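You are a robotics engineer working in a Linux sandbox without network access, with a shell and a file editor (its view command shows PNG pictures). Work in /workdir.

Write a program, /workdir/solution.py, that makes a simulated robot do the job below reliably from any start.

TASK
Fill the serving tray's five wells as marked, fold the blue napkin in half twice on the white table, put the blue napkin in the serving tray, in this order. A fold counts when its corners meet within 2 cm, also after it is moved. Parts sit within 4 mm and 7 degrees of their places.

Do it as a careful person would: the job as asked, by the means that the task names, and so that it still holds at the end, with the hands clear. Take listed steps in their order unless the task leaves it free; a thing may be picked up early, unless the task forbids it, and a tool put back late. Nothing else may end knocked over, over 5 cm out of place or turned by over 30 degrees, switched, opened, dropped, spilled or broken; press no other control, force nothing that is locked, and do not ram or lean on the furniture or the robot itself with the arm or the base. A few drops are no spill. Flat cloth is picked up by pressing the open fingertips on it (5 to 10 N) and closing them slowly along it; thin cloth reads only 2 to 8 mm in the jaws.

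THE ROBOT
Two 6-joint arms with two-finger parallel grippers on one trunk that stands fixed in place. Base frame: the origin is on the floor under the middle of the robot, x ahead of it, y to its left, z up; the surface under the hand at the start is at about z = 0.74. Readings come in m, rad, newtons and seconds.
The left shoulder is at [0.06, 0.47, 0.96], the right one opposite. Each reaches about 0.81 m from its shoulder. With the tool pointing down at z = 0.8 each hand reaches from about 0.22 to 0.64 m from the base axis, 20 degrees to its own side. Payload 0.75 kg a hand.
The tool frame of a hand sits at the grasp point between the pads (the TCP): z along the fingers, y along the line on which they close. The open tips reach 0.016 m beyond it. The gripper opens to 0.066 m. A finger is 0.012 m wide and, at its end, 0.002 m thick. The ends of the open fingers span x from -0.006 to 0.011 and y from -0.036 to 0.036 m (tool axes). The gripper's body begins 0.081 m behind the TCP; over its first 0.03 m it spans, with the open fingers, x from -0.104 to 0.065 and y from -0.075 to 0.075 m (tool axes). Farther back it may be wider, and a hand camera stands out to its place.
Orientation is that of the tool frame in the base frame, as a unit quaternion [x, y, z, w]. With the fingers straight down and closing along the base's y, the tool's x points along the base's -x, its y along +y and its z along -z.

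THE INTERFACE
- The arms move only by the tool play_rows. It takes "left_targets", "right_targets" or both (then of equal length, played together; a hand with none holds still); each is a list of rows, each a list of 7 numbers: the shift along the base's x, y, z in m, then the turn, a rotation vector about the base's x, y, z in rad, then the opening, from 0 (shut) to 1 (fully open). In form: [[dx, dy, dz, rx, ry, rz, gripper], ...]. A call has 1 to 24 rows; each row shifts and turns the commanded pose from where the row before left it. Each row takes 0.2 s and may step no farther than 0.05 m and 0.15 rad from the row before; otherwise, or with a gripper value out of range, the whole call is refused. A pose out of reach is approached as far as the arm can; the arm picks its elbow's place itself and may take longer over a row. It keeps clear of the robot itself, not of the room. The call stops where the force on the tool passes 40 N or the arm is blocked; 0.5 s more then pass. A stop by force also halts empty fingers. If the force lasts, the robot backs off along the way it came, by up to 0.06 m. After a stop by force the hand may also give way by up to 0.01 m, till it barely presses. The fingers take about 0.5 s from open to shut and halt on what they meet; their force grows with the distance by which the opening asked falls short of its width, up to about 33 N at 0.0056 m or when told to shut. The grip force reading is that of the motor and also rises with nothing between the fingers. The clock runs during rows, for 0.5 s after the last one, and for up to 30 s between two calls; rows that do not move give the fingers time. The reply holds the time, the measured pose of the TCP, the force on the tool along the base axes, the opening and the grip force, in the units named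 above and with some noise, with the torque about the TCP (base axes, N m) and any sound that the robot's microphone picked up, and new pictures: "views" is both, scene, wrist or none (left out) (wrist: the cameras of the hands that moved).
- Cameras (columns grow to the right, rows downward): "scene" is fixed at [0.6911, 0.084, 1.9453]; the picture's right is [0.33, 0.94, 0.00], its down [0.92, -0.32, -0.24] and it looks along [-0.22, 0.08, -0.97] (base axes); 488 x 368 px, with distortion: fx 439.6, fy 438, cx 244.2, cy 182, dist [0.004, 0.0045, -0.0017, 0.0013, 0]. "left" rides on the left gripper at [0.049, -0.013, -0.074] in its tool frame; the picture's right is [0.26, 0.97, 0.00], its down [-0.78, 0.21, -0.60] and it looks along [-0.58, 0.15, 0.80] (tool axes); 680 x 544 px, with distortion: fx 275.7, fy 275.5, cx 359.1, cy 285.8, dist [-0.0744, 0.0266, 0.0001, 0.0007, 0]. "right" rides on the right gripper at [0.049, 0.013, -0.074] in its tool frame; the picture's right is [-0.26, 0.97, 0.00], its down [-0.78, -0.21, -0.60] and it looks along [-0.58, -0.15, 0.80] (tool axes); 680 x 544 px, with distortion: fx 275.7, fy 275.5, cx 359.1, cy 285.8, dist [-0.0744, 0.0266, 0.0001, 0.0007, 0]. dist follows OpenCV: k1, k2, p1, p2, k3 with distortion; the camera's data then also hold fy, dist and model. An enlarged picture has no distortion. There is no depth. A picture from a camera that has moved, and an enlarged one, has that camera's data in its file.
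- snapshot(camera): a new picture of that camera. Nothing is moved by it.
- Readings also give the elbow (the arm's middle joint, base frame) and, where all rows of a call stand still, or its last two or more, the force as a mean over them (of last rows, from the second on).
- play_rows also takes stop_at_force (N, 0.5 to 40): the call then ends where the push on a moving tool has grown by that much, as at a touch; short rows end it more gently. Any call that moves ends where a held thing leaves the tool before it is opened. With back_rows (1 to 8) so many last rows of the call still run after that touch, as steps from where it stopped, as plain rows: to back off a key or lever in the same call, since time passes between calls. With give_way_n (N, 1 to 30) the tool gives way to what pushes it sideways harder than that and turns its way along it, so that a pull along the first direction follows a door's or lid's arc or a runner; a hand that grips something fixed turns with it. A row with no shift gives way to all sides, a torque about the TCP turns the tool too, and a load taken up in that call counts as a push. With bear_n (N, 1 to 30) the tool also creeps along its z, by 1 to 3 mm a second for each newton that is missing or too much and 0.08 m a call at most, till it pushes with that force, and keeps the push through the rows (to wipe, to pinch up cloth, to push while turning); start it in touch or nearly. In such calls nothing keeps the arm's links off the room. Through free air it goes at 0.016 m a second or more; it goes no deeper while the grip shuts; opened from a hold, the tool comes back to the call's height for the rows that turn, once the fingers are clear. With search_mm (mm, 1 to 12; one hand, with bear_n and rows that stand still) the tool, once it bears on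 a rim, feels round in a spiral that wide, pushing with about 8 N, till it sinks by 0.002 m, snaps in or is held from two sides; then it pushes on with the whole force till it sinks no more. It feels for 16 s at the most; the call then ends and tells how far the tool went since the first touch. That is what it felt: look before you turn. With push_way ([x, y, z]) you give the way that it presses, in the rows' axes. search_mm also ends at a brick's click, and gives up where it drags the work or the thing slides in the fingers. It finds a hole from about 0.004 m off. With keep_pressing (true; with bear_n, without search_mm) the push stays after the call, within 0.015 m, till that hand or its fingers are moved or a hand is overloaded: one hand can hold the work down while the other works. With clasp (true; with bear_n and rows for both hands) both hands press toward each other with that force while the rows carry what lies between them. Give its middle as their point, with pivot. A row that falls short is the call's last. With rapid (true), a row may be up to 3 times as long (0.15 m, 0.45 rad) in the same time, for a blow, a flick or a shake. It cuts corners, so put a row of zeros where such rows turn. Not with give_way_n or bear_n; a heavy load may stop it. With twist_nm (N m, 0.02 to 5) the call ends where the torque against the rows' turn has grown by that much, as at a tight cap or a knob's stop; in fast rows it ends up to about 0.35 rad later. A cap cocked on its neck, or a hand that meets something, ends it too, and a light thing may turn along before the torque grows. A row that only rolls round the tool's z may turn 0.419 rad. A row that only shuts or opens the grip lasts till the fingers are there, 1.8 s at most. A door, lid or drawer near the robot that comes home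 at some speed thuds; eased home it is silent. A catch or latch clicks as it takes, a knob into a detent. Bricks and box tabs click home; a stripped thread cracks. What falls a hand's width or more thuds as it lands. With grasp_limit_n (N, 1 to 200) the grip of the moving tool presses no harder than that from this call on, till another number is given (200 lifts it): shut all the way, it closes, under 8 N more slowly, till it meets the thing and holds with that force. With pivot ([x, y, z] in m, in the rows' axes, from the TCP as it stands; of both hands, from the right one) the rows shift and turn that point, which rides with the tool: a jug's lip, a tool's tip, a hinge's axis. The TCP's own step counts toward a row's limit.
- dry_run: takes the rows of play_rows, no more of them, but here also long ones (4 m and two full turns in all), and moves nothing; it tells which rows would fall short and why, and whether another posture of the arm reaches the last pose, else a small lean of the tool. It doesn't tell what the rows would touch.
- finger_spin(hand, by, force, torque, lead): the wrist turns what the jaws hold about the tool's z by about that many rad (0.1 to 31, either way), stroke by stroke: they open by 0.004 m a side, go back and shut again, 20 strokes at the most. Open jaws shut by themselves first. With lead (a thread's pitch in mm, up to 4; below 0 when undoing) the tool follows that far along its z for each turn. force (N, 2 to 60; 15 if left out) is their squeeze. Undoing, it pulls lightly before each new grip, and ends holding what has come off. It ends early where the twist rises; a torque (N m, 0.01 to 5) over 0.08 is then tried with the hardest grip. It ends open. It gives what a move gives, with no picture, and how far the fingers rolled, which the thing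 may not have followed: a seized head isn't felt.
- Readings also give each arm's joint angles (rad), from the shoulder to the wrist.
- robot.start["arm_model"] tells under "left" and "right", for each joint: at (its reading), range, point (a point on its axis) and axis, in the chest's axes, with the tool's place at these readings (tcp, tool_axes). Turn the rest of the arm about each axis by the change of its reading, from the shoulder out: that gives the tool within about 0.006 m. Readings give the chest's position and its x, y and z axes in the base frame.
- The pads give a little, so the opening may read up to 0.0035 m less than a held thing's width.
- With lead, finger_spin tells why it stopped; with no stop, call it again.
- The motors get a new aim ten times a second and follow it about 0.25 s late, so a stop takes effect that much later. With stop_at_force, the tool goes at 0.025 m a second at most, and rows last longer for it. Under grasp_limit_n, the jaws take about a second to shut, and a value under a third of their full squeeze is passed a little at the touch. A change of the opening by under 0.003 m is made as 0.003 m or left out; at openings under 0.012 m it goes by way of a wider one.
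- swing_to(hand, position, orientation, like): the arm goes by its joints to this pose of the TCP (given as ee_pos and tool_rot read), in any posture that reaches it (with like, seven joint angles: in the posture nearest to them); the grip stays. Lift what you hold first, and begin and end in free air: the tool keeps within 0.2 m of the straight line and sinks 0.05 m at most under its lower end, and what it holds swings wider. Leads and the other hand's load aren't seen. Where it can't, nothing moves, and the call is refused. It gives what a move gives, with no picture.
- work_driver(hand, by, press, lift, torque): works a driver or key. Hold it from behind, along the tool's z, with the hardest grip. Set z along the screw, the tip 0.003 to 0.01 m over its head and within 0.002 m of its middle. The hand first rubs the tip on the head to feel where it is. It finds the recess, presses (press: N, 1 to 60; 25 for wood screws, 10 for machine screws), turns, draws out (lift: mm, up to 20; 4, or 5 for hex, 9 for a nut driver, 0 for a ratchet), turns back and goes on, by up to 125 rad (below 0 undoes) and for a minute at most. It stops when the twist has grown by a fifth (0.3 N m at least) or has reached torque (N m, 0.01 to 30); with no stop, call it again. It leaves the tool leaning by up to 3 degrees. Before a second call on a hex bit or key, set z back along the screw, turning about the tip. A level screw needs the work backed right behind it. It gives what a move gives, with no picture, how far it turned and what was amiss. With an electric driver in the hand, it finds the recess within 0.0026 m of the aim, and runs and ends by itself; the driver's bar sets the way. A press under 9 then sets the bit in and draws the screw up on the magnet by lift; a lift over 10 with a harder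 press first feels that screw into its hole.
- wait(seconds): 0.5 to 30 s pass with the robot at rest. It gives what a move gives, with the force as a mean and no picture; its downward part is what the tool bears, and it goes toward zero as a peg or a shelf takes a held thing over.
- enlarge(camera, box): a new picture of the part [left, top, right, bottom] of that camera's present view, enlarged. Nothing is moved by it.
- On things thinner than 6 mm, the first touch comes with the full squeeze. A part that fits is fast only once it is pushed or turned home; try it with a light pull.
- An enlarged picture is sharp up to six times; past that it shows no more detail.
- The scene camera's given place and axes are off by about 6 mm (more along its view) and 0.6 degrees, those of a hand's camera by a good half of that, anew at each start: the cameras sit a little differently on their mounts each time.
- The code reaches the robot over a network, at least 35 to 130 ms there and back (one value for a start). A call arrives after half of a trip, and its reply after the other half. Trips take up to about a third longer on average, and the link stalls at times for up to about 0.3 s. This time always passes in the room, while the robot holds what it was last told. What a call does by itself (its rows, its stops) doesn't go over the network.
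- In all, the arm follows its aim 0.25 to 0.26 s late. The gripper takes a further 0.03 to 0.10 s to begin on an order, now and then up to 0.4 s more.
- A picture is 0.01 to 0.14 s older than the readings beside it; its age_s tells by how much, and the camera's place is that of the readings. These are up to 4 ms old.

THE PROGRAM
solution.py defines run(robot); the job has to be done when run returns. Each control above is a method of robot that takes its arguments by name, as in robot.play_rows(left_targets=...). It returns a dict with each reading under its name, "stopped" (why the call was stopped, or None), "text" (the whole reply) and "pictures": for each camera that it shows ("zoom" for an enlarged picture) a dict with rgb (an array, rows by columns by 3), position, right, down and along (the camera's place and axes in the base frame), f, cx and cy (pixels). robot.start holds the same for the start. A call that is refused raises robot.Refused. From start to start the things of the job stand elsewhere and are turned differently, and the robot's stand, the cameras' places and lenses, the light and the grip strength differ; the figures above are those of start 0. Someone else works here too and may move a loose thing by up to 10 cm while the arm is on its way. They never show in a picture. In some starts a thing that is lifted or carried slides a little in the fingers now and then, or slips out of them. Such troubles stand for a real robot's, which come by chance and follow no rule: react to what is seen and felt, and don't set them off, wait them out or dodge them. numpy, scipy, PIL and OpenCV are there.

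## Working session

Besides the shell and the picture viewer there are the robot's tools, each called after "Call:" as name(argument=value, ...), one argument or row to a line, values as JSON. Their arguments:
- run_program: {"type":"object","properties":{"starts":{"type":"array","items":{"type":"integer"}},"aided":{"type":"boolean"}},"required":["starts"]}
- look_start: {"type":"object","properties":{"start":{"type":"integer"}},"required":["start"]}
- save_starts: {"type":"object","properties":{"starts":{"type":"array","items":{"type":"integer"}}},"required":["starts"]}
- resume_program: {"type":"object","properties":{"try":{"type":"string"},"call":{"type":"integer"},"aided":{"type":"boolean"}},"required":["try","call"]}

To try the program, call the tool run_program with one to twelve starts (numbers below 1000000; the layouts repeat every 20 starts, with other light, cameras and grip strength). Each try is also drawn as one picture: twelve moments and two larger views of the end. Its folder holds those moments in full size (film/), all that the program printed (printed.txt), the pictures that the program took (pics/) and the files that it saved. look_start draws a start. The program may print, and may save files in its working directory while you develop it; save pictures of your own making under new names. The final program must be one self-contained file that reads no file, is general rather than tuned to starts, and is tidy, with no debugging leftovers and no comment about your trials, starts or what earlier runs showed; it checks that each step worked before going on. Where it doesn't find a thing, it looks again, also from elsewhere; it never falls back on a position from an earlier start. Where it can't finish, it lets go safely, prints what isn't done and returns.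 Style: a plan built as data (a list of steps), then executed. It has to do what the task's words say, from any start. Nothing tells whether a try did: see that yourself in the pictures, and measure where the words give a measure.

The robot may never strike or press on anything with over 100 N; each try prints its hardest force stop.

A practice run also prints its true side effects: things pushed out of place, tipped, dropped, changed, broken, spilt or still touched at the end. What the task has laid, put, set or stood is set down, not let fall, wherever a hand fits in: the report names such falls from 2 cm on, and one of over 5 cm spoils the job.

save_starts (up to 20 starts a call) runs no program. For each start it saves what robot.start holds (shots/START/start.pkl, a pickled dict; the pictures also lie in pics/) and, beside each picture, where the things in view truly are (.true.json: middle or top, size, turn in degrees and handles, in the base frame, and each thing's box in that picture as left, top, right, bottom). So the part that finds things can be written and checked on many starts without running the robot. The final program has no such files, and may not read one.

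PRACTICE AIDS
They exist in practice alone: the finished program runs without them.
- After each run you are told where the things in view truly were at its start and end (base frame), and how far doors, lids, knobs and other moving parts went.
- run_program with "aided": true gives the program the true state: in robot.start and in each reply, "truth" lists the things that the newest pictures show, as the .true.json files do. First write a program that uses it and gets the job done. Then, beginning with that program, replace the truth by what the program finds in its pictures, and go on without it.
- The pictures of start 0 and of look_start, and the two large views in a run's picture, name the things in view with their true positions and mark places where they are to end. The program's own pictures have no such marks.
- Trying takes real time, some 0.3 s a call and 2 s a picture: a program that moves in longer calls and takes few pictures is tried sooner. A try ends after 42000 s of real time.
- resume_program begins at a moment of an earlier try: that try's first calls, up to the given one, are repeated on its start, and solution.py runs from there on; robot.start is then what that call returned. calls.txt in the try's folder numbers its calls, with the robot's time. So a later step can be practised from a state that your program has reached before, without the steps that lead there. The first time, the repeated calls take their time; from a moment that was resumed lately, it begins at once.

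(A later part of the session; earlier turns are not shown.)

Call:
run_program(
  starts=[106,110,111,63,0,1,2,3,4,6,12,14],
  aided=true,
)

```text
start 106: the program ran to its end; ended at 129 s after 68 calls; force stops 0; side effects: none; picture: runs/050_start106/film.png
truly, at the start (base frame, m): serving tray middle [0.495, 0.377, 0.756], turned -93.0 degrees; juice glass middle [0.481, 0.293, 0.786], turned -93.0 degrees; green dip pot middle [0.388, 0.342, 0.769], turned -93.0 degrees; yellow butter pot middle [0.392, 0.442, 0.767], turned -93.0 degrees; white salt shaker middle [0.489, 0.472, 0.773], turned -93.0 degrees; black pepper shaker middle [0.485, 0.387, 0.773], turned -93.0 degrees; blue napkin middle [0.468, 0.057, 0.741], its own corners [[0.271, 0.231, 0.741], [0.298, -0.131, 0.741], [0.656, -0.11, 0.741], [0.628, 0.22, 0.777]], 100% lying open; white table top [0.52, 0.18, 0.74], turned -90.0 degrees; serving tray top [0.453, 0.379, 0.746], turned -93.0 degrees; red screw cap middle [0.28, -0.378, 0.757], turned 0.0 degrees; white dripper middle [0.355, -0.403, 0.76], turned 0.0 degrees
truly, at the end (base frame, m): serving tray middle [0.495, 0.377, 0.756], turned -93.0 degrees; juice glass middle [0.629, 0.483, 0.798], turned -69.0 degrees; green dip pot middle [0.625, 0.414, 0.781], turned -93.0 degrees; yellow butter pot middle [0.622, 0.35, 0.779], turned -118.0 degrees; white salt shaker middle [0.618, 0.298, 0.785], turned -90.0 degrees; black pepper shaker middle [0.616, 0.251, 0.785], turned -115.0 degrees; blue napkin middle [0.468, 0.057, 0.741], its own corners [[0.271, 0.231, 0.741], [0.298, -0.131, 0.741], [0.656, -0.11, 0.741], [0.628, 0.22, 0.777]], 100% lying open; white table top [0.52, 0.18, 0.74], turned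 -90.0 degrees; serving tray top [0.453, 0.379, 0.746], turned -93.0 degrees; blue screw cap middle [0.28, -0.508, 0.757], turned 0.0 degrees; yellow screw cap middle [0.28, -0.443, 0.757], turned 0.0 degrees; green screw cap middle [0.28, -0.573, 0.757], turned 0.0 degrees; white dripper middle [0.355, -0.499, 0.76], turned 0.0 degrees; white dripper middle [0.355, -0.451, 0.76], turned 0.0 degrees; red screw cap middle [0.28, -0.378, 0.757], turned 0.0 degrees; white dripper middle [0.355, -0.547, 0.76], turned 0.0 degrees

start 110: the program ran to its end; ended at 369 s after 197 calls; force stops 0; side effects: none; picture: runs/050_start110/film.png
truly, at the start (base frame, m): serving tray middle [0.608, 0.373, 0.756], turned -12.0 degrees; juice glass middle [0.69, 0.347, 0.786], turned -12.0 degrees; green dip pot middle [0.627, 0.263, 0.769], turned -12.0 degrees; yellow butter pot middle [0.529, 0.283, 0.767], turned -12.0 degrees; white salt shaker middle [0.513, 0.383, 0.773], turned -12.0 degrees; black pepper shaker middle [0.597, 0.366, 0.773], turned -12.0 degrees; blue napkin middle [0.506, -0.069, 0.74], its own corners [[0.336, 0.132, 0.741], [0.309, -0.229, 0.741], [0.667, -0.263, 0.741], [0.695, 0.099, 0.741]], 100% lying open; white table top [0.57, 0.13, 0.74], turned -90.0 degrees; serving tray top [0.6, 0.333, 0.746], turned -12.0 degrees
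truly, at the end (base frame, m): serving tray middle [0.607, 0.373, 0.756], turned -11.0 degrees; juice glass middle [0.521, 0.521, 0.798], turned -1.0 degrees; green dip pot middle [0.588, 0.507, 0.781], turned 1.0 degrees; yellow butter pot middle [0.651, 0.495, 0.779], turned 106.0 degrees; white salt shaker middle [0.702, 0.484, 0.785], turned 30.0 degrees; black pepper shaker middle [0.75, 0.475, 0.785], turned -26.0 degrees; blue napkin middle [0.506, -0.069, 0.74], its own corners [[0.336, 0.132, 0.741], [0.309, -0.229, 0.741], [0.667, -0.263, 0.741], [0.695, 0.099, 0.741]], 100% lying open; white table top [0.57, 0.13, 0.74], turned -90.0 degrees; serving tray top [0.599, 0.333, 0.746], turned -11.0 degrees; yellow screw cap middle [0.33, -0.493, 0.757], turned 0.0 degrees; blue screw cap middle [0.33, -0.558, 0.757], turned 0.0 degrees; red screw cap middle [0.33, -0.428, 0.757], turned 0.0 degrees; green screw cap middle [0.33, -0.623, 0.757], turned 0.0 degrees; white dripper middle [0.405, -0.501, 0.76], turned 0.0 degrees; white dripper middle [0.405, -0.453, 0.76], turned 0.0 degrees; white dripper middle [0.405, -0.549, 0.76], turned 0.0 degrees
Trying again: the butter pot is caught on the rim.
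Trying again: the dip pot or the tray has moved.
Trying again: the pepper shaker is caught on the rim.
Trying again: the pepper shaker is caught on the rim.

start 111: the program ran to its end; ended at 173 s after 88 calls; force stops 0; side effects: none; picture: runs/050_start111/film.png
truly, at the start (base frame, m): serving tray middle [0.527, 0.384, 0.756], turned 85.0 degrees; juice glass middle [0.544, 0.468, 0.786], turned 85.0 degrees; green dip pot middle [0.635, 0.415, 0.769], turned 85.0 degrees; yellow butter pot middle [0.627, 0.316, 0.767], turned 85.0 degrees; white salt shaker middle [0.529, 0.289, 0.773], turned 85.0 degrees; black pepper shaker middle [0.536, 0.373, 0.773], turned 85.0 degrees; blue napkin middle [0.467, -0.003, 0.74], its own corners [[0.259, 0.158, 0.741], [0.308, -0.202, 0.741], [0.665, -0.159, 0.741], [0.616, 0.201, 0.741]], 100% lying open; white table top [0.52, 0.18, 0.74], turned -90.0 degrees; serving tray top [0.569, 0.381, 0.746], turned 85.0 degrees; red screw cap middle [0.28, -0.378, 0.757], turned 0.0 degrees
truly, at the end (base frame, m): serving tray middle [0.527, 0.384, 0.756], turned 85.0 degrees; juice glass middle [0.391, 0.285, 0.798], turned 48.0 degrees; green dip pot middle [0.396, 0.352, 0.781], turned 50.0 degrees; yellow butter pot middle [0.402, 0.414, 0.779], turned 100.0 degrees; white salt shaker middle [0.406, 0.467, 0.785], turned 110.0 degrees; black pepper shaker middle [0.408, 0.515, 0.785], turned 117.0 degrees; blue napkin middle [0.467, -0.003, 0.74], its own corners [[0.259, 0.158, 0.741], [0.308, -0.202, 0.741], [0.665, -0.159, 0.741], [0.616, 0.201, 0.741]], 100% lying open; white table top [0.52, 0.18, 0.74], turned -90.0 degrees; serving tray top [0.569, 0.381, 0.746], turned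 85.0 degrees; blue screw cap middle [0.28, -0.508, 0.757], turned 0.0 degrees; yellow screw cap middle [0.28, -0.443, 0.757], turned 0.0 degrees; green screw cap middle [0.28, -0.573, 0.757], turned 0.0 degrees; white dripper middle [0.355, -0.499, 0.76], turned 0.0 degrees; white dripper middle [0.355, -0.547, 0.76], turned 0.0 degrees; white dripper middle [0.355, -0.451, 0.76], turned 0.0 degrees; red screw cap middle [0.28, -0.378, 0.757], turned 0.0 degrees
Trying again: the pepper shaker or the tray has moved.

start 63: the program ran to its end; ended at 285 s after 137 calls; force stops 0; side effects: none; picture: runs/050_start63/film.png
truly, at the start (base frame, m): serving tray middle [0.558, 0.372, 0.756], turned -77.0 degrees; juice glass middle [0.567, 0.287, 0.786], turned -77.0 degrees; green dip pot middle [0.464, 0.31, 0.769], turned -77.0 degrees; yellow butter pot middle [0.442, 0.408, 0.767], turned -77.0 degrees; white salt shaker middle [0.527, 0.463, 0.773], turned -77.0 degrees; black pepper shaker middle [0.546, 0.38, 0.773], turned -77.0 degrees; blue napkin middle [0.495, -0.02, 0.74], its own corners [[0.311, 0.169, 0.741], [0.309, -0.194, 0.741], [0.67, -0.203, 0.741], [0.672, 0.161, 0.741]], 100% lying open; white table top [0.57, 0.13, 0.74], turned -90.0 degrees; serving tray top [0.517, 0.363, 0.746], turned -77.0 degrees
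truly, at the end (base frame, m): serving tray middle [0.558, 0.372, 0.756], turned -77.0 degrees; juice glass middle [0.658, 0.509, 0.798], turned -20.0 degrees; green dip pot middle [0.672, 0.443, 0.781], turned -67.0 degrees; yellow butter pot middle [0.686, 0.381, 0.779], turned 43.0 degrees; white salt shaker middle [0.698, 0.329, 0.785], turned -110.0 degrees; black pepper shaker middle [0.71, 0.283, 0.785], turned -114.0 degrees; blue napkin middle [0.495, -0.02, 0.74], its own corners [[0.311, 0.169, 0.741], [0.309, -0.194, 0.741], [0.67, -0.203, 0.741], [0.672, 0.161, 0.741]], 100% lying open; white table top [0.57, 0.13, 0.74], turned -90.0 degrees; serving tray top [0.517, 0.363, 0.746], turned -77.0 degrees; yellow screw cap middle [0.33, -0.493, 0.757], turned 0.0 degrees; blue screw cap middle [0.33, -0.558, 0.757], turned 0.0 degrees; red screw cap middle [0.33, -0.428, 0.757], turned 0.0 degrees; green screw cap middle [0.33, -0.623, 0.757], turned 0.0 degrees; white dripper middle [0.405, -0.501, 0.76], turned 0.0 degrees; white dripper middle [0.405, -0.453, 0.76], turned 0.0 degrees; white dripper middle [0.405, -0.549, 0.76], turned 0.0 degrees
Trying again: an arm was stopped on its way (stopped in row 5 (left hand): the held thing left the tool; the commanded pose is now the measured one).
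The pepper shaker has fallen over.
The pepper shaker has fallen over.
Trying again: an arm was stopped on its way (stopped in row 5 (left hand): the held thing left the tool; the commanded pose is now the measured one).
Trying again: an arm was stopped on its way (stopped in row 5 (left hand): the held thing left the tool; the commanded pose is now the measured one).

start 0: the program ran to its end; ended at 383 s after 169 calls; force stops 0; side effects: none; picture: runs/050_start0/film.png
truly, at the start (base frame, m): serving tray middle [0.568, 0.34, 0.756], turned 86.0 degrees; juice glass middle [0.585, 0.424, 0.786], turned 86.0 degrees; green dip pot middle [0.676, 0.372, 0.769], turned 86.0 degrees; yellow butter pot middle [0.668, 0.272, 0.767], turned 86.0 degrees; white salt shaker middle [0.571, 0.245, 0.773], turned 86.0 degrees; black pepper shaker middle [0.578, 0.329, 0.773], turned 86.0 degrees; blue napkin middle [0.445, -0.02, 0.74], its own corners [[0.261, 0.169, 0.741], [0.259, -0.194, 0.741], [0.62, -0.203, 0.741], [0.622, 0.161, 0.741]], 100% lying open; white table top [0.52, 0.13, 0.74], turned -90.0 degrees; serving tray top [0.61, 0.337, 0.746], turned 86.0 degrees
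truly, at the end (base frame, m): serving tray middle [0.568, 0.34, 0.756], turned 86.0 degrees; juice glass middle [0.585, 0.424, 0.786], turned 86.0 degrees; green dip pot middle [0.676, 0.372, 0.769], turned 86.0 degrees; yellow butter pot middle [0.441, 0.371, 0.779], turned 66.0 degrees; white salt shaker middle [0.445, 0.423, 0.785], turned -94.0 degrees; black pepper shaker middle [0.448, 0.47, 0.785], turned -168.0 degrees; blue napkin middle [0.445, -0.02, 0.74], its own corners [[0.261, 0.169, 0.741], [0.259, -0.194, 0.741], [0.62, -0.203, 0.741], [0.622, 0.161, 0.741]], 100% lying open; white table top [0.52, 0.13, 0.74], turned -90.0 degrees; serving tray top [0.61, 0.337, 0.746], turned 86.0 degrees; yellow screw cap middle [0.28, -0.493, 0.757], turned 0.0 degrees; blue screw cap middle [0.28, -0.558, 0.757], turned 0.0 degrees; red screw cap middle [0.28, -0.428, 0.757], turned 0.0 degrees; white dripper middle [0.355, -0.501, 0.76], turned 0.0 degrees; white dripper middle [0.355, -0.453, 0.76], turned 0.0 degrees; white dripper middle [0.355, -0.549, 0.76], turned 0.0 degrees; green screw cap middle [0.28, -0.623, 0.757], turned 0.0 degrees
The salt shaker has fallen over.
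The pepper shaker has fallen over.
Trying again: an arm was stopped on its way (stopped in row 6 (left hand): the held thing left the tool; the commanded pose is now the measured one).
The pepper shaker has fallen over.
The pepper shaker has fallen over.
The butter pot has fallen over.

start 1: the program ran to its end; ended at 497 s after 210 calls; force stops 0; side effects: none; picture: runs/050_start1/film.png
truly, at the start (base frame, m): serving tray middle [0.503, 0.396, 0.756], turned -98.0 degrees; juice glass middle [0.481, 0.313, 0.786], turned -98.0 degrees; green dip pot middle [0.393, 0.371, 0.769], turned -98.0 degrees; yellow butter pot middle [0.407, 0.47, 0.767], turned -98.0 degrees; white salt shaker middle [0.506, 0.492, 0.773], turned -98.0 degrees; black pepper shaker middle [0.494, 0.407, 0.773], turned -98.0 degrees; blue napkin middle [0.485, -0.081, 0.74], its own corners [[0.329, 0.131, 0.741], [0.28, -0.227, 0.741], [0.633, -0.286, 0.741], [0.685, 0.074, 0.741]], 100% lying open; white table top [0.52, 0.13, 0.74], turned -90.0 degrees; serving tray top [0.462, 0.402, 0.746], turned -98.0 degrees
truly, at the end (base frame, m): serving tray middle [0.503, 0.396, 0.756], turned -98.0 degrees; juice glass middle [0.645, 0.49, 0.798], turned -92.0 degrees; green dip pot middle [0.394, 0.371, 0.769], turned -98.0 degrees; yellow butter pot middle [0.407, 0.47, 0.767], turned -98.0 degrees; white salt shaker middle [0.502, 0.487, 0.773], turned -40.0 degrees; black pepper shaker middle [0.614, 0.26, 0.785], turned -121.0 degrees; blue napkin middle [0.485, -0.081, 0.74], its own corners [[0.329, 0.131, 0.741], [0.28, -0.227, 0.741], [0.633, -0.286, 0.741], [0.685, 0.074, 0.741]], 100% lying open; white table top [0.52, 0.13, 0.74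], turned -90.0 degrees; serving tray top [0.462, 0.402, 0.746], turned -98.0 degrees; yellow screw cap middle [0.28, -0.493, 0.757], turned 0.0 degrees; blue screw cap middle [0.28, -0.558, 0.757], turned 0.0 degrees; red screw cap middle [0.28, -0.428, 0.757], turned 0.0 degrees; white dripper middle [0.355, -0.501, 0.76], turned 0.0 degrees; white dripper middle [0.355, -0.453, 0.76], turned 0.0 degrees; white dripper middle [0.355, -0.549, 0.76], turned 0.0 degrees; green screw cap middle [0.28, -0.623, 0.757], turned 0.0 degrees
Trying again: the pepper shaker or the tray has moved.
The pepper shaker has fallen over.
The pepper shaker has fallen over.
The salt shaker has fallen over.
The salt shaker has fallen over.
The salt shaker has fallen over.
The salt shaker has fallen over.
The salt shaker has fallen over.

start 2: the program ran to its end; ended at 360 s after 141 calls; force stops 0; side effects: none; picture: runs/050_start2/film.png
truly, at the start (base frame, m): serving tray middle [0.565, 0.343, 0.756], turned -88.0 degrees; juice glass middle [0.557, 0.258, 0.786], turned -88.0 degrees; green dip pot middle [0.461, 0.3, 0.769], turned -88.0 degrees; yellow butter pot middle [0.458, 0.4, 0.767], turned -88.0 degrees; white salt shaker middle [0.552, 0.438, 0.773], turned -88.0 degrees; black pepper shaker middle [0.554, 0.353, 0.773], turned -88.0 degrees; blue napkin middle [0.442, -0.074, 0.74], its own corners [[0.27, 0.125, 0.741], [0.247, -0.237, 0.741], [0.606, -0.266, 0.741], [0.628, 0.096, 0.741]], 100% lying open; white table top [0.52, 0.13, 0.74], turned -90.0 degrees; serving tray top [0.523, 0.342, 0.746], turned -88.0 degrees
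truly, at the end (base frame, m): serving tray middle [0.565, 0.343, 0.756], turned -88.0 degrees; juice glass middle [0.557, 0.258, 0.786], turned -88.0 degrees; green dip pot middle [0.691, 0.389, 0.781], turned 6.0 degrees; yellow butter pot middle [0.458, 0.4, 0.767], turned -88.0 degrees; white salt shaker middle [0.694, 0.273, 0.785], turned 29.0 degrees; black pepper shaker middle [0.696, 0.227, 0.785], turned -115.0 degrees; blue napkin middle [0.442, -0.074, 0.74], its own corners [[0.27, 0.125, 0.741], [0.247, -0.237, 0.741], [0.606, -0.266, 0.741], [0.628, 0.096, 0.741]], 100% lying open; white table top [0.52, 0.13, 0.74], turned -90.0 degrees; serving tray top [0.523, 0.342, 0.746], turned -88.0 degrees; yellow screw cap middle [0.28, -0.493, 0.757], turned 0.0 degrees; blue screw cap middle [0.28, -0.558, 0.757], turned 0.0 degrees; red screw cap middle [0.28, -0.428, 0.757], turned 0.0 degrees; white dripper middle [0.355, -0.501, 0.76], turned 0.0 degrees; white dripper middle [0.355, -0.453, 0.76], turned 0.0 degrees; white dripper middle [0.355, -0.549, 0.76], turned 0.0 degrees; green screw cap middle [0.28, -0.623, 0.757], turned 0.0 degrees
The pepper shaker has fallen over.
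The pepper shaker has fallen over.
The dip pot has fallen over.
The salt shaker has fallen over.

start 3: the program ran to its end; ended at 407 s after 164 calls; force stops 0; side effects: none; picture: runs/050_start3/film.png
truly, at the start (base frame, m): serving tray middle [0.558, 0.372, 0.756], turned -77.0 degrees; juice glass middle [0.567, 0.287, 0.786], turned -77.0 degrees; green dip pot middle [0.464, 0.31, 0.769], turned -77.0 degrees; yellow butter pot middle [0.442, 0.408, 0.767], turned -77.0 degrees; white salt shaker middle [0.527, 0.463, 0.773], turned -77.0 degrees; black pepper shaker middle [0.546, 0.38, 0.773], turned -77.0 degrees; blue napkin middle [0.495, -0.02, 0.74], its own corners [[0.311, 0.169, 0.741], [0.309, -0.194, 0.741], [0.67, -0.203, 0.741], [0.672, 0.161, 0.741]], 100% lying open; white table top [0.57, 0.13, 0.74], turned -90.0 degrees; serving tray top [0.517, 0.363, 0.746], turned -77.0 degrees
truly, at the end (base frame, m): serving tray middle [0.558, 0.372, 0.756], turned -77.0 degrees; juice glass middle [0.659, 0.51, 0.798], turned -72.0 degrees; green dip pot middle [0.674, 0.443, 0.781], turned 55.0 degrees; yellow butter pot middle [0.688, 0.381, 0.779], turned 46.0 degrees; white salt shaker middle [0.697, 0.329, 0.785], turned -96.0 degrees; black pepper shaker middle [0.538, 0.503, 0.772], turned 3.0 degrees; blue napkin middle [0.495, -0.02, 0.74], its own corners [[0.311, 0.169, 0.741], [0.309, -0.194, 0.741], [0.67, -0.203, 0.741], [0.672, 0.161, 0.741]], 100% lying open; white table top [0.57, 0.13, 0.74], turned -90.0 degrees; serving tray top [0.517, 0.363, 0.746], turned -77.0 degrees; yellow screw cap middle [0.33, -0.493, 0.757], turned 0.0 degrees; blue screw cap middle [0.33, -0.558, 0.757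], turned 0.0 degrees; red screw cap middle [0.33, -0.428, 0.757], turned 0.0 degrees; green screw cap middle [0.33, -0.623, 0.757], turned 0.0 degrees; white dripper middle [0.405, -0.501, 0.76], turned 0.0 degrees; white dripper middle [0.405, -0.549, 0.76], turned 0.0 degrees; white dripper middle [0.405, -0.453, 0.76], turned 0.0 degrees
The salt shaker has fallen over.
The pepper shaker has fallen over.
The pepper shaker has fallen over.
The pepper shaker has fallen over.
Trying again: the juice glass is caught on the rim.
Trying again: an arm was stopped on its way (stopped in row 6 (left hand): the held thing left the tool; the commanded pose is now the measured one).
The pepper shaker has fallen over.

start 4: the program ran to its end; ended at 437 s after 191 calls; force stops 0; side effects: none; picture: runs/050_start4/film.png
truly, at the start (base frame, m): serving tray middle [0.465, 0.354, 0.756], turned -94.0 degrees; juice glass middle [0.45, 0.27, 0.786], turned -94.0 degrees; green dip pot middle [0.358, 0.321, 0.769], turned -94.0 degrees; yellow butter pot middle [0.364, 0.421, 0.767], turned -94.0 degrees; white salt shaker middle [0.461, 0.45, 0.773], turned -94.0 degrees; black pepper shaker middle [0.456, 0.365, 0.773], turned -94.0 degrees; blue napkin middle [0.477, -0.009, 0.74], its own corners [[0.269, 0.152, 0.741], [0.318, -0.206, 0.741], [0.675, -0.165, 0.741], [0.626, 0.194, 0.741]], 100% lying open; white table top [0.57, 0.13, 0.74], turned -90.0 degrees; serving tray top [0.424, 0.357, 0.746], turned -94.0 degrees
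truly, at the end (base frame, m): serving tray middle [0.465, 0.354, 0.756], turned -94.0 degrees; juice glass middle [0.6, 0.457, 0.798], turned -34.0 degrees; green dip pot middle [0.357, 0.32, 0.769], turned -93.0 degrees; yellow butter pot middle [0.364, 0.421, 0.767], turned -94.0 degrees; white salt shaker middle [0.588, 0.275, 0.785], turned -88.0 degrees; black pepper shaker middle [0.586, 0.226, 0.785], turned 58.0 degrees; blue napkin middle [0.477, -0.009, 0.74], its own corners [[0.269, 0.152, 0.741], [0.318, -0.206, 0.741], [0.675, -0.165, 0.741], [0.626, 0.194, 0.741]], 100% lying open; white table top [0.57, 0.13, 0.74], turned -90.0 degrees; serving tray top [0.424, 0.357, 0.746], turned -94.0 degrees; yellow screw cap middle [0.33, -0.493, 0.757], turned 0.0 degrees; red screw cap middle [0.33, -0.428, 0.757], turned 0.0 degrees; blue screw cap middle [0.33, -0.558, 0.757], turned 0.0 degrees; green screw cap middle [0.33, -0.623, 0.757], turned 0.0 degrees; white dripper middle [0.405, -0.501, 0.76], turned 0.0 degrees; white dripper middle [0.405, -0.453, 0.76], turned 0.0 degrees; white dripper middle [0.405, -0.549, 0.76], turned 0.0 degrees
The pepper shaker has fallen over.
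The salt shaker has fallen over.
The juice glass has fallen over.
Trying again: the juice glass is caught on the rim.
Trying again: the juice glass is caught on the rim.

start 6: the program ran to its end; ended at 486 s after 184 calls; force stops 0; side effects: none; picture: runs/050_start6/film.png
truly, at the start (base frame, m): serving tray middle [0.495, 0.377, 0.756], turned -93.0 degrees; juice glass middle [0.481, 0.293, 0.786], turned -93.0 degrees; green dip pot middle [0.388, 0.342, 0.769], turned -93.0 degrees; yellow butter pot middle [0.392, 0.442, 0.767], turned -93.0 degrees; white salt shaker middle [0.489, 0.472, 0.773], turned -93.0 degrees; black pepper shaker middle [0.485, 0.387, 0.773], turned -93.0 degrees; blue napkin middle [0.468, 0.057, 0.741], its own corners [[0.271, 0.231, 0.741], [0.298, -0.131, 0.741], [0.656, -0.11, 0.741], [0.628, 0.22, 0.777]], 100% lying open; white table top [0.52, 0.18, 0.74], turned -90.0 degrees; serving tray top [0.453, 0.379, 0.746], turned -93.0 degrees; red screw cap middle [0.28, -0.378, 0.757], turned 0.0 degrees
truly, at the end (base frame, m): serving tray middle [0.494, 0.377, 0.756], turned -93.0 degrees; juice glass middle [0.48, 0.293, 0.786], turned -93.0 degrees; green dip pot middle [0.387, 0.342, 0.769], turned -93.0 degrees; yellow butter pot middle [0.621, 0.351, 0.779], turned 171.0 degrees; white salt shaker middle [0.618, 0.3, 0.785], turned -33.0 degrees; black pepper shaker middle [0.616, 0.251, 0.785], turned 25.0 degrees; blue napkin middle [0.468, 0.057, 0.741], its own corners [[0.271, 0.231, 0.741], [0.298, -0.131, 0.741], [0.656, -0.11, 0.741], [0.628, 0.22, 0.777]], 100% lying open; white table top [0.52, 0.18, 0.74], turned -90.0 degrees; serving tray top [0.453, 0.379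, 0.746], turned -93.0 degrees; blue screw cap middle [0.28, -0.508, 0.757], turned 0.0 degrees; yellow screw cap middle [0.28, -0.443, 0.757], turned 0.0 degrees; green screw cap middle [0.28, -0.573, 0.757], turned 0.0 degrees; white dripper middle [0.355, -0.499, 0.76], turned 0.0 degrees; white dripper middle [0.355, -0.451, 0.76], turned 0.0 degrees; red screw cap middle [0.28, -0.378, 0.757], turned 0.0 degrees; white dripper middle [0.355, -0.547, 0.76], turned 0.0 degrees
The salt shaker has fallen over.
The pepper shaker has fallen over.
Trying again: the pepper shaker or the tray has moved.
Trying again: an arm was stopped on its way (stopped in row 5 (left hand): the held thing left the tool; the commanded pose is now the measured one).
The butter pot has fallen over.
The butter pot has fallen over.
The butter pot has fallen over.

start 12: the program ran to its end; ended at 450 s after 221 calls; force stops 0; side effects: none; picture: runs/050_start12/film.png
truly, at the start (base frame, m): serving tray middle [0.477, 0.351, 0.756], turned -92.0 degrees; juice glass middle [0.464, 0.266, 0.786], turned -92.0 degrees; green dip pot middle [0.37, 0.315, 0.769], turned -92.0 degrees; yellow butter pot middle [0.374, 0.415, 0.767], turned -92.0 degrees; white salt shaker middle [0.47, 0.446, 0.773], turned -92.0 degrees; black pepper shaker middle [0.467, 0.361, 0.773], turned -92.0 degrees; blue napkin middle [0.453, -0.127, 0.74], its own corners [[0.232, 0.016, 0.741], [0.311, -0.338, 0.741], [0.664, -0.266, 0.741], [0.585, 0.088, 0.741]], 100% lying open; white table top [0.52, 0.08, 0.74], turned -90.0 degrees; serving tray top [0.435, 0.353, 0.746], turned -92.0 degrees
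truly, at the end (base frame, m): serving tray middle [0.479, 0.349, 0.756], turned -92.0 degrees; juice glass middle [0.466, 0.265, 0.786], turned -92.0 degrees; green dip pot middle [0.372, 0.313, 0.769], turned -92.0 degrees; yellow butter pot middle [0.606, 0.325, 0.779], turned 51.0 degrees; white salt shaker middle [0.604, 0.27, 0.785], turned -128.0 degrees; black pepper shaker middle [0.602, 0.223, 0.785], turned 40.0 degrees; blue napkin middle [0.453, -0.127, 0.74], its own corners [[0.232, 0.016, 0.741], [0.311, -0.338, 0.741], [0.664, -0.266, 0.741], [0.585, 0.088, 0.741]], 100% lying open; white table top [0.52, 0.08, 0.74], turned -90.0 degrees; serving tray top [0.437, 0.351, 0.746], turned -92.0 degrees; red screw cap middle [0.28, -0.478, 0.757], turned 0.0 degrees; yellow screw cap middle [0.28, -0.543, 0.757], turned 0.0 degrees; white dripper middle [0.355, -0.503, 0.76], turned 0.0 degrees; blue screw cap middle [0.28, -0.608, 0.757], turned 0.0 degrees; white dripper middle [0.355, -0.551, 0.76], turned 0.0 degrees; white dripper middle [0.355, -0.599, 0.76], turned 0.0 degrees; dripper stand middle [0.355, -0.575, 0.748], turned -90.0 degrees
Trying again: the salt shaker is caught on the rim.
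The pepper shaker has fallen over.
Trying again: the pepper shaker is caught on the rim.
Trying again: the pepper shaker is caught on the rim.
The butter pot has fallen over.
The butter pot has fallen over.

start 14: the program ran to its end; ended at 287 s after 122 calls; force stops 0; side effects: none; picture: runs/050_start14/film.png
truly, at the start (base frame, m): serving tray middle [0.528, 0.38, 0.756], turned -174.0 degrees; juice glass middle [0.442, 0.38, 0.786], turned -174.0 degrees; green dip pot middle [0.476, 0.48, 0.769], turned -174.0 degrees; yellow butter pot middle [0.576, 0.491, 0.767], turned -174.0 degrees; white salt shaker middle [0.621, 0.4, 0.773], turned -174.0 degrees; black pepper shaker middle [0.537, 0.391, 0.773], turned -174.0 degrees; blue napkin middle [0.434, -0.046, 0.74], its own corners [[0.232, 0.123, 0.741], [0.268, -0.239, 0.741], [0.627, -0.209, 0.741], [0.59, 0.152, 0.741]], 100% lying open; white table top [0.52, 0.13, 0.74], turned -90.0 degrees; serving tray top [0.523, 0.421, 0.746], turned -174.0 degrees
truly, at the end (base frame, m): serving tray middle [0.528, 0.38, 0.756], turned -174.0 degrees; juice glass middle [0.442, 0.38, 0.786], turned -174.0 degrees; green dip pot middle [0.585, 0.258, 0.781], turned 173.0 degrees; yellow butter pot middle [0.576, 0.491, 0.767], turned -174.0 degrees; white salt shaker middle [0.47, 0.243, 0.785], turned 164.0 degrees; black pepper shaker middle [0.422, 0.24, 0.785], turned 103.0 degrees; blue napkin middle [0.434, -0.046, 0.74], its own corners [[0.232, 0.123, 0.741], [0.268, -0.239, 0.741], [0.627, -0.209, 0.741], [0.59, 0.152, 0.741]], 100% lying open; white table top [0.52, 0.13, 0.74], turned -90.0 degrees; serving tray top [0.523, 0.421, 0.746], turned -174.0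 degrees; yellow screw cap middle [0.28, -0.493, 0.757], turned 0.0 degrees; blue screw cap middle [0.28, -0.558, 0.757], turned 0.0 degrees; red screw cap middle [0.28, -0.428, 0.757], turned 0.0 degrees; white dripper middle [0.355, -0.501, 0.76], turned 0.0 degrees; white dripper middle [0.355, -0.453, 0.76], turned 0.0 degrees; white dripper middle [0.355, -0.549, 0.76], turned 0.0 degrees; green screw cap middle [0.28, -0.623, 0.757], turned 0.0 degrees
The pepper shaker has fallen over.
The pepper shaker has fallen over.
The pepper shaker has fallen over.
The dip pot has fallen over.
```

```bash
cd /workdir; for s in 63 0 1 2 3 4 6 12 14; do echo "== $s"; grep -E 'KNOCK|RESULT|TROUBLE|CRASH|pick lean|lying sighted|at pick|NOT SEATED' runs/050_start$s/log.txt | sed -E 's/np.float64//g; s/ +/ /g; s/pick lean ([0-9.]+) \[[^]]*\] \[[^]]*\] place lean ([0-9.]+) \[[^]]*\] \[[^]]*\]/pick \1 place \2/; s/(sighted [0-9.]+ \[[^]]*\]).*/\1/' | cut -c1-130 | grep -v 'RESULT.*0.7[789][0-9]*\], 0)'; done
```

```text
== 63
 NOT SEATED an arm was stopped on its way (stopped in row 5 (left hand): the held thing left the tool; the commanded pose is now t
 pick 0.0 place 0.0 width 0.026 RELAY
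 lying sighted 0.65 [ -1.9 -5.5 0. 0. 0. -39. ]
 at pick [1, 0, 1]
 pick 26.0 place 55.0 width 0.026 
 lying sighted 0.71 [-2.9 -2.6 0. -0. -0. 30. ]
 at pick [-2, 0, 0]
 NOT SEATED an arm was stopped on its way (stopped in row 5 (left hand): the held thing left the tool; the commanded pose is now t
 NOT SEATED an arm was stopped on its way (stopped in row 5 (left hand): the held thing left the tool; the commanded pose is now t
== 0
KNOCKED salt shaker 17 ([0.609, 0.246, 0.76], 90) ([601, 235, 759], True)
 pick 26.0 place 55.0 width 0.026 
 lying sighted 0.7 [ 5.2 3.9 0. 0. -0. -37.5]
 at pick [-1, 1, 0]
KNOCKED pepper shaker 60 ([0.606, 0.294, 0.76], 90) ([596, 285, 759], True)
 pick 28.0 place 55.0 width 0.026 
 lying sighted 0.52 [ 9.2 -4.4 0. -0. -0. 43.5]
 at pick [1, 1, 3]
 NOT SEATED an arm was stopped on its way (stopped in row 6 (left hand): the held thing left the tool; the commanded pose is now t
 pick 19.0 place 15.0 width 0.026 RELAY
 lying sighted 0.64 [ -1.8 -3.3 0. 0. -0. -30. ]
 at pick [1, -1, 3]
 pick 26.0 place 55.0 width 0.026 
 lying sighted 0.77 [ 1.8 -4.3 0. -0. 0. 124.5]
 at pick [-1, 1, 0]
KNOCKED butter pot 141 ([0.596, 0.319, 0.766], 86) ([586, 307, 766], True)
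 pick 28.0 place 45.0 width 0.043 
 lying sighted 0.9 [ 3. 2.3 0. -0. -0. 28.5]
 at pick [-1, -1, 1]
== 1
KNOCKED pepper shaker 18 ([0.408, 0.282, 0.77], 62) ([400, 251, 767], False)
 NOT SEATED the pepper shaker or the tray has moved
 pick 12.0 place 0.0 width 0.026 RELAY
 lying sighted 0.75 [ 0.2 -2.3 0. 0. 0. -4.5]
 at pick [1, 0, 1]
 pick 32.0 place 49.0 width 0.026 
 lying sighted 0.78 [-1.6 -3.6 0. 0. 0. -4.5]
 at pick [-1, -1, 0]
KNOCKED salt shaker 97 ([0.51, 0.452, 0.76], 90) ([514, 440, 759], True)
 pick 28.0 place 55.0 width 0.026 
 lying sighted 0.84 [-1.5 -0.5 0. -0. -0. 15. ]
 at pick [3, -1, 1]
 pick 0.0 place 0.0 width 0.026 RELAY
 lying sighted 0.37 [ 3.1 4.9 0. -0. -0. 100.5]
 at pick [1, 1, 3]
 pick 32.0 place 49.0 width 0.026 
 lying sighted 0.59 [ 0.3 1.9 0. -0. -0. 277.5]
 at pick [0, 0, 2]
 pick 26.0 place 55.0 width 0.026 
 lying sighted 0.86 [-3.8 -9.3 0. 0. 0. -7.5]
 pick 32.0 place 49.0 width 0.026 
 lying sighted 0.87 [-2.6 1.1 0. -0. -0. 9. ]
 at pick [1, 1, 2]
TROUBLE the salt shaker is not in its well ([0.501, 0.487, 0.773], 0)
KNOCK an arm was stopped on its way (stopped in row 5 (left hand): the held thing left the tool; the commanded pose is now the mea
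KNOCKED juice glass 196 ([0.485, 0.31, 0.786], 0) ([488, 301, 786], False)
== 2
KNOCKED pepper shaker 17 ([0.586, 0.384, 0.76], 90) ([584, 377, 759], True)
 pick 0.0 place 0.0 width 0.026 RELAY
 lying sighted 0.84 [ 2.2 -0.7 0. 0. 0. -22.5]
 at pick [-1, 0, -1]
 pick 32.0 place 49.0 width 0.026 
 lying sighted 0.76 [-1. -1.4 0. 0. -0. -1.5]
 at pick [0, -1, 1]
KNOCKED dip pot 70 ([0.525, 0.349, 0.77], 87) ([524, 341, 769], True)
 pick 26.0 place 45.0 width 0.05 
 lying sighted 0.73 [-0.3 1.7 0. 0. -0. 31.5]
 at pick [0, 0, 3]
KNOCKED salt shaker 115 ([0.506, 0.438, 0.76], 90) ([503, 429, 759], True)
 pick 26.0 place 55.0 width 0.026 
 lying sighted 0.9 [-1.1 1.1 0. 0. 0. -1.5]
 at pick [0, -1, 1]
== 3
KNOCKED salt shaker 17 ([0.493, 0.428, 0.76], 90) ([486, 417, 759], True)
 pick 38.0 place 43.0 width 0.026 
 lying sighted 0.8 [-3. -0.5 0. 0. -0. 7.5]
 at pick [-1, -1, 1]
KNOCKED pepper shaker 59 ([0.537, 0.502, 0.772], 53) ([619, 476, 799], False)
 NOT SEATED the juice glass is caught on the rim
 NOT SEATED an arm was stopped on its way (stopped in row 6 (left hand): the held thing left the tool; the commanded pose is now t
TROUBLE the pepper shaker has fallen over where the hand cannot take it ([0.538, 0.503, 0.772], 53)
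== 4
KNOCKED pepper shaker 18 ([0.397, 0.373, 0.76], 90) ([403, 380, 759], True)
 pick 40.0 place 43.0 width 0.026 
 lying sighted 0.49 [ -8.8 -3.3 0. 0. 0. -93. ]
 at pick [0, 1, 0]
KNOCKED salt shaker 61 ([0.441, 0.373, 0.76], 90) ([447, 381, 759], True)
 pick 28.0 place 55.0 width 0.026 
 lying sighted 0.82 [ -1.3 -0.1 0. 0. 0. -21. ]
 at pick [0, 0, 0]
KNOCKED juice glass 105 ([0.449, 0.304, 0.773], 88) ([456, 313, 772], True)
 pick 32.0 place 44.0 width 0.056 
 lying sighted 0.67 [-1.6 -0.3 0. -0. -0. -9. ]
 at pick [2, -1, 3]
 NOT SEATED the juice glass is caught on the rim
 NOT SEATED the juice glass is caught on the rim
== 6
KNOCKED salt shaker 18 ([0.477, 0.444, 0.76], 90) ([475, 444, 759], True)
 pick 38.0 place 43.0 width 0.026 
 lying sighted 0.83 [-4.6 -0.3 0. 0. 0. 69. ]
 at pick [1, -1, 2]
KNOCKED pepper shaker 57 ([0.494, 0.4, 0.76], 90) ([493, 402, 759], True)
 pick 26.0 place 55.0 width 0.026 
 lying sighted 0.7 [-3.9 0.1 0. 0. 0. 25.5]
 at pick [-1, -1, 0]
 NOT SEATED the pepper shaker or the tray has moved
 NOT SEATED an arm was stopped on its way (stopped in row 5 (left hand): the held thing left the tool; the commanded pose is now t
KNOCKED butter pot 127 ([0.465, 0.44, 0.766], 86) ([462, 444, 766], True)
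 pick 26.0 place 45.0 width 0.043 
 lying sighted 0.79 [ 0.5 3. 0. 0. 0. 18. ]
 at pick [0, 0, 2]
 pick 32.0 place 39.0 width 0.043 
 lying sighted 0.61 [ 0.9 0.1 0. -0. 0. -67.5]
 at pick [1, -1, 2]
 pick 26.0 place 45.0 width 0.043 
 lying sighted 0.77 [-3.6 -1.3 0. 0. 0. 46.5]
 at pick [-1, 0, 0]
== 12
KNOCK not taken
KNOCKED salt shaker 12 ([0.47, 0.446, 0.773], 0) ([464, 438, 773], False)
 NOT SEATED the salt shaker is caught on the rim
KNOCKED pepper shaker 66 ([0.475, 0.45, 0.76], 90) ([467, 443, 759], True)
 pick 28.0 place 55.0 width 0.026 
 lying sighted 0.73 [-1.3 -3.5 0. -0. -0. 13.5]
 at pick [1, 0, 0]
 NOT SEATED the pepper shaker is caught on the rim
 NOT SEATED the pepper shaker is caught on the rim
KNOCKED butter pot 174 ([0.511, 0.398, 0.766], 86) ([503, 393, 766], True)
 pick 0.0 place 0.0 width 0.042 RELAY
 lying sighted 0.81 [-2.5 -2.6 0. 0. -0. 22.5]
 at pick [2, 0, 2]
 pick 26.0 place 45.0 width 0.043 
 lying sighted 0.83 [ -3.9 -2. 0. 0. 0. -18. ]
 at pick [1, 1, 2]
== 14
KNOCKED pepper shaker 17 ([0.562, 0.34, 0.76], 90) ([559, 336, 759], True)
 pick 15.0 place 15.0 width 0.0535 RELAY
 lying sighted 0.72 [-3.2 -3.7 0. -0. 0. 39. ]
 at pick [2, 1, 2]
 pick 38.0 place 43.0 width 0.026 
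 lying sighted 0.64 [ 9.1 7.1 0. 0. 0. 18. ]
 at pick [0, 0, 2]
KNOCKED dip pot 86 ([0.513, 0.469, 0.77], 87) ([504, 462, 769], True)
 pick 39.0 place 33.0 width 0.05 
 lying sighted 0.88 [-0.7 0.6 0. 0. -0. -4.5]
 at pick [2, 1, 3]
```

```bash
cd /workdir && grep -E 'grips|foot|NOT SEATED|in hand|reached|STEP|sighted' runs/050_start110/log.txt | sed -E 's/np.float64//g; s/ +/ /g' | cut -c1-110 | awk '/in hand/{h=$0;next} /foot/{print $0 " |" h; next} {print}' | head -75
```

```text
STEP find the tray and its parts 0
STEP stand the butter pot in its well 5
 grips butter pot 3.12 lean 22.0 1.0 [ 56.9 128.5] room 21 8
 sighted butter pot 0.75 [ 0.4 -4.9] [-1.6 4.5 40.8]
 sighted butter pot 0.72 [-0.1 0.1] [-1.1 -0.3 23.3]
 sighted butter pot 0.67 [-0.4 0. ] [-0.8 -0.1 23.3]
 sighted butter pot 0.68 [0.9 5.8] [ 0.2 -1.5 -0.1]
 foot butter pot [ 1.5 -0.6 16.9] | in hand 0.59 0.64 [ 0.4 -0.3 0.2 65.6 89.8 -1.3]
 foot butter pot [ 0.6 1. 11.7] | in hand 0.58 0.63 [ 0.7 -0.5 0.1 105.7 144.1 -1.2]
 foot butter pot [-1.1 1. 6. ] | in hand 0.58 0.63 [ 0.7 -0.5 0.1 105.3 144.4 -2. ]
 foot butter pot [-1.2 -0.7 1.4] | in hand 0.6 0.63 [ 0.7 -0.5 0.1 104.4 145.1 -3.7]
 foot butter pot [0.8 0.3 3. ] | in hand 0.61 0.64 [ 0.7 -0.5 0.2 109.9 153.4 -2.9]
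 foot butter pot [-2.2 -0.4 2.5] | in hand 0.59 0.64 [ 0.8 -0.6 0. 113. 155.8 -4.3]
 foot butter pot [ 0.5 0.3 -5.8] | in hand 0.6 0.63 [ 0.7 -0.5 0. 103.2 145.9 -3.1]
 reached [ 1.5 -0.6 -7. ]
 foot butter pot [-3. -0.7 -2.4] | in hand 0.61 0.64 [ 0.7 -0.5 0.1 116. 161.3 -4.9]
 foot butter pot [0.4 1.4 4.1] | in hand 0.59 0.63 [ 0.7 -0.5 0.1 110.2 153.3 -1.3]
 foot butter pot [ 0.9 -0.8 4.9] | in hand 0.62 0.65 [ 0.7 -0.5 0.1 109.4 153.8 -2.8]
 foot butter pot [0.4 1.1 2.9] | in hand 0.6 0.64 [ 0.4 -0.3 0.2 70.7 98.5 -1.1]
 foot butter pot [-0.1 -0.1 -4.7] | in hand 0.6 0.64 [ 0.7 -0.5 0. 114.7 162.3 -3.9]
 reached [ 1. -0.2 -7.3]
 foot butter pot [-3.8 0.1 -2.8] | in hand 0.6 0.65 [ 0.8 -0.6 0. 120.2 167.5 -4.8]
 foot butter pot [-0.3 0.1 2.8] | in hand 0.59 0.65 [ 0.7 -0.5 0.2 109.4 153.8 -3. ]
 foot butter pot [ 1.5 -0.4 -2. ] | in hand 0.61 0.65 [ 0.3 -0.2 0.4 61. 87. -1.7]
 NOT SEATED the butter pot is caught on the rim
 grips butter pot 3.3 lean 38.0 1.0 [69.5 93.5] room 13 10
 sighted butter pot 0.81 [-0.4 -0.8] [ 3.1 3. 43.6]
 sighted butter pot 0.78 [ 0.1 -0.2] [ 0.7 1.7 25.1]
 sighted butter pot 0.76 [0.4 0.3] [ 0.5 1.3 25.1]
 sighted butter pot 0.81 [-0.6 0.4] [ 0. 0.2 -0.5]
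 foot butter pot [ 4.8 4.5 25.9] | in hand 0.41 0.73 [ -3.3 3.6 3.2 -35.9 -32.8 2.9]
 foot butter pot [ 2.9 1.4 13.8] | in hand 0.71 0.71 [ 0. 0. 0. 11. 10.1 -0.9]
 foot butter pot [ 1.6 -0.3 8.3] | in hand 0.69 0.7 [-0.1 0.1 0. 2.7 2.5 -0.3]
 foot butter pot [-1.5 -0.5 1.6] | in hand 0.71 0.72 [ 0. 0. 0. 13.8 12.6 -1.5]
 foot butter pot [2. 0.7 3.5] | in hand 0.7 0.71 [-0.1 0.1 0. 2.7 2.5 -0.3]
 foot butter pot [0.7 0.4 1.8] | in hand 0.72 0.73 [ 0. 0. 0. 11. 10.1 -1.1]
 foot butter pot [-0.7 -0.3 -3.6] | in hand 0.71 0.72 [ 0.1 -0.1 0. 19.3 17.7 -2.3]
 reached [ 1.5 0.7 -10.5]
STEP stand the dip pot in its well 53
 grips dip pot 3.1 lean 28.0 -1.0 [66.5 64.1] room 23 12
 sighted dip pot 0.82 [ 0.8 -0.2] [ 5.6 -1.7 44.1]
 sighted dip pot 0.74 [0.2 0.2] [-0.8 -0.7 23.6]
 sighted dip pot 0.63 [0.2 0.2] [-0.8 -0.7 23.6]
 sighted dip pot 0.56 [1.1 0.8] [-2.4 -1.5 -1.4]
 foot dip pot [ 6.8 2.2 24.6] | in hand 0.54 0.65 [-0.7 -0.5 0.5 2.9 -4.1 -0.1]
 foot dip pot [-0.2 0.4 14. ] | in hand 0.56 0.68 [-1. -0.8 0.9 2.2 -3. -0.1]
 foot dip pot [-1.6 -1.3 4.3] | in hand 0.54 0.67 [-1.1 -0.8 0.9 2.2 -3. -0.1]
 foot dip pot [ 1.6 -2. 5. ] | in hand 0.54 0.67 [-1.1 -0.8 0.9 0. 0. 0. ]
 foot dip pot [-0.5 0.5 2.8] | in hand 0.53 0.67 [-1.1 -0.7 0.9 2.2 -3.1 -0.2]
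 foot dip pot [-1.2 0.2 -4.1] | in hand 0.54 0.67 [-1.1 -0.7 0.9 2.1 -3.1 -0.2]
 reached [ 2.5 2.3 -8.8]
 NOT SEATED the dip pot or the tray has moved
 grips dip pot 2.73 lean 0.0 0.0 [117.3 117.7] room 27 13
 sighted dip pot 0.79 [ 0. -0.4] [ 0.3 0.7 43. ]
 sighted dip pot 0.71 [-0.7 0. ] [ 0.4 0.1 22.6]
 sighted dip pot 0.72 [-0.3 -0.3] [ 0. 0.3 22.6]
 sighted dip pot 0.75 [-1. -0.4] [ 0.2 -0. -0.6]
 foot dip pot [ 1.7 0.3 23.6] | in hand 0.77 0.78 [-0.1 0.1 -0.1 3.2 1.9 -0. ]
 foot dip pot [-3. 0. 8.8] | in hand 0.78 0.79 [ 0. 0. 0.1 -3.2 -1.9 0.1]
 foot dip pot [0.4 0.1 6.4] | in hand 0.78 0.79 [ 0. 0. 0.1 -3.2 -1.9 0.1]
 foot dip pot [ 2.7 0. -2.1] | in hand 0.78 0.79 [ 0. 0. 0.1 2.2 1.3 -0. ]
 foot dip pot [-1.5 -0.1 2.8] | in hand 0.78 0.79 [ 0. 0. 0.1 2.2 1.3 -0.1]
 foot dip pot [-1.5 0.8 4.3] | in hand 0.78 0.79 [ 0. 0. 0.1 -3.2 -1.9 0.1]
 foot dip pot [ 1.3 -0.5 3.9] | in hand 0.79 0.79 [ 0. 0. 0.1 -1.1 -0.6 0. ]
 foot dip pot [ 0.1 -0.5 2.7] | in hand 0.78 0.79 [ 0. 0. 0.2 -2.2 -1.3 0. ]
 foot dip pot [ 1.9 0.3 -4.5] | in hand 0.78 0.79 [ 0. 0. 0.1 2.2 1.3 -0. ]
 reached [ 2.2 0.4 -4.7]
 foot dip pot [-2.8 -0.2 -3.3] | in hand 0.78 0.8 [ 0. 0. 0.1 3.2 1.9 -0.1]
 foot dip pot [ 1.2 -0.3 4.8] | in hand 0.77 0.79 [ 0. 0. 0.2 -2.2 -1.3 0. ]
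 foot dip pot [ 0.4 -0.4 4.9] | in hand 0.79 0.8 [ 0. 0. 0.1 2.2 1.3 -0. ]
 foot dip pot [-0.6 -0.5 -4.3] | in hand 0.78 0.8 [ 0. 0. 0.2 -2.2 -1.3 0.1]
 reached [ -1.6 0.7 -12.6]
STEP stand the salt shaker in its well 99
 grips salt shaker 3.57 lean 33.0 -1.0 [-101.6 -22.2] room 25 12
 sighted salt shaker 0.75 [ 0.4 -1.2] [ 0.3 -3.8 49.6]
```

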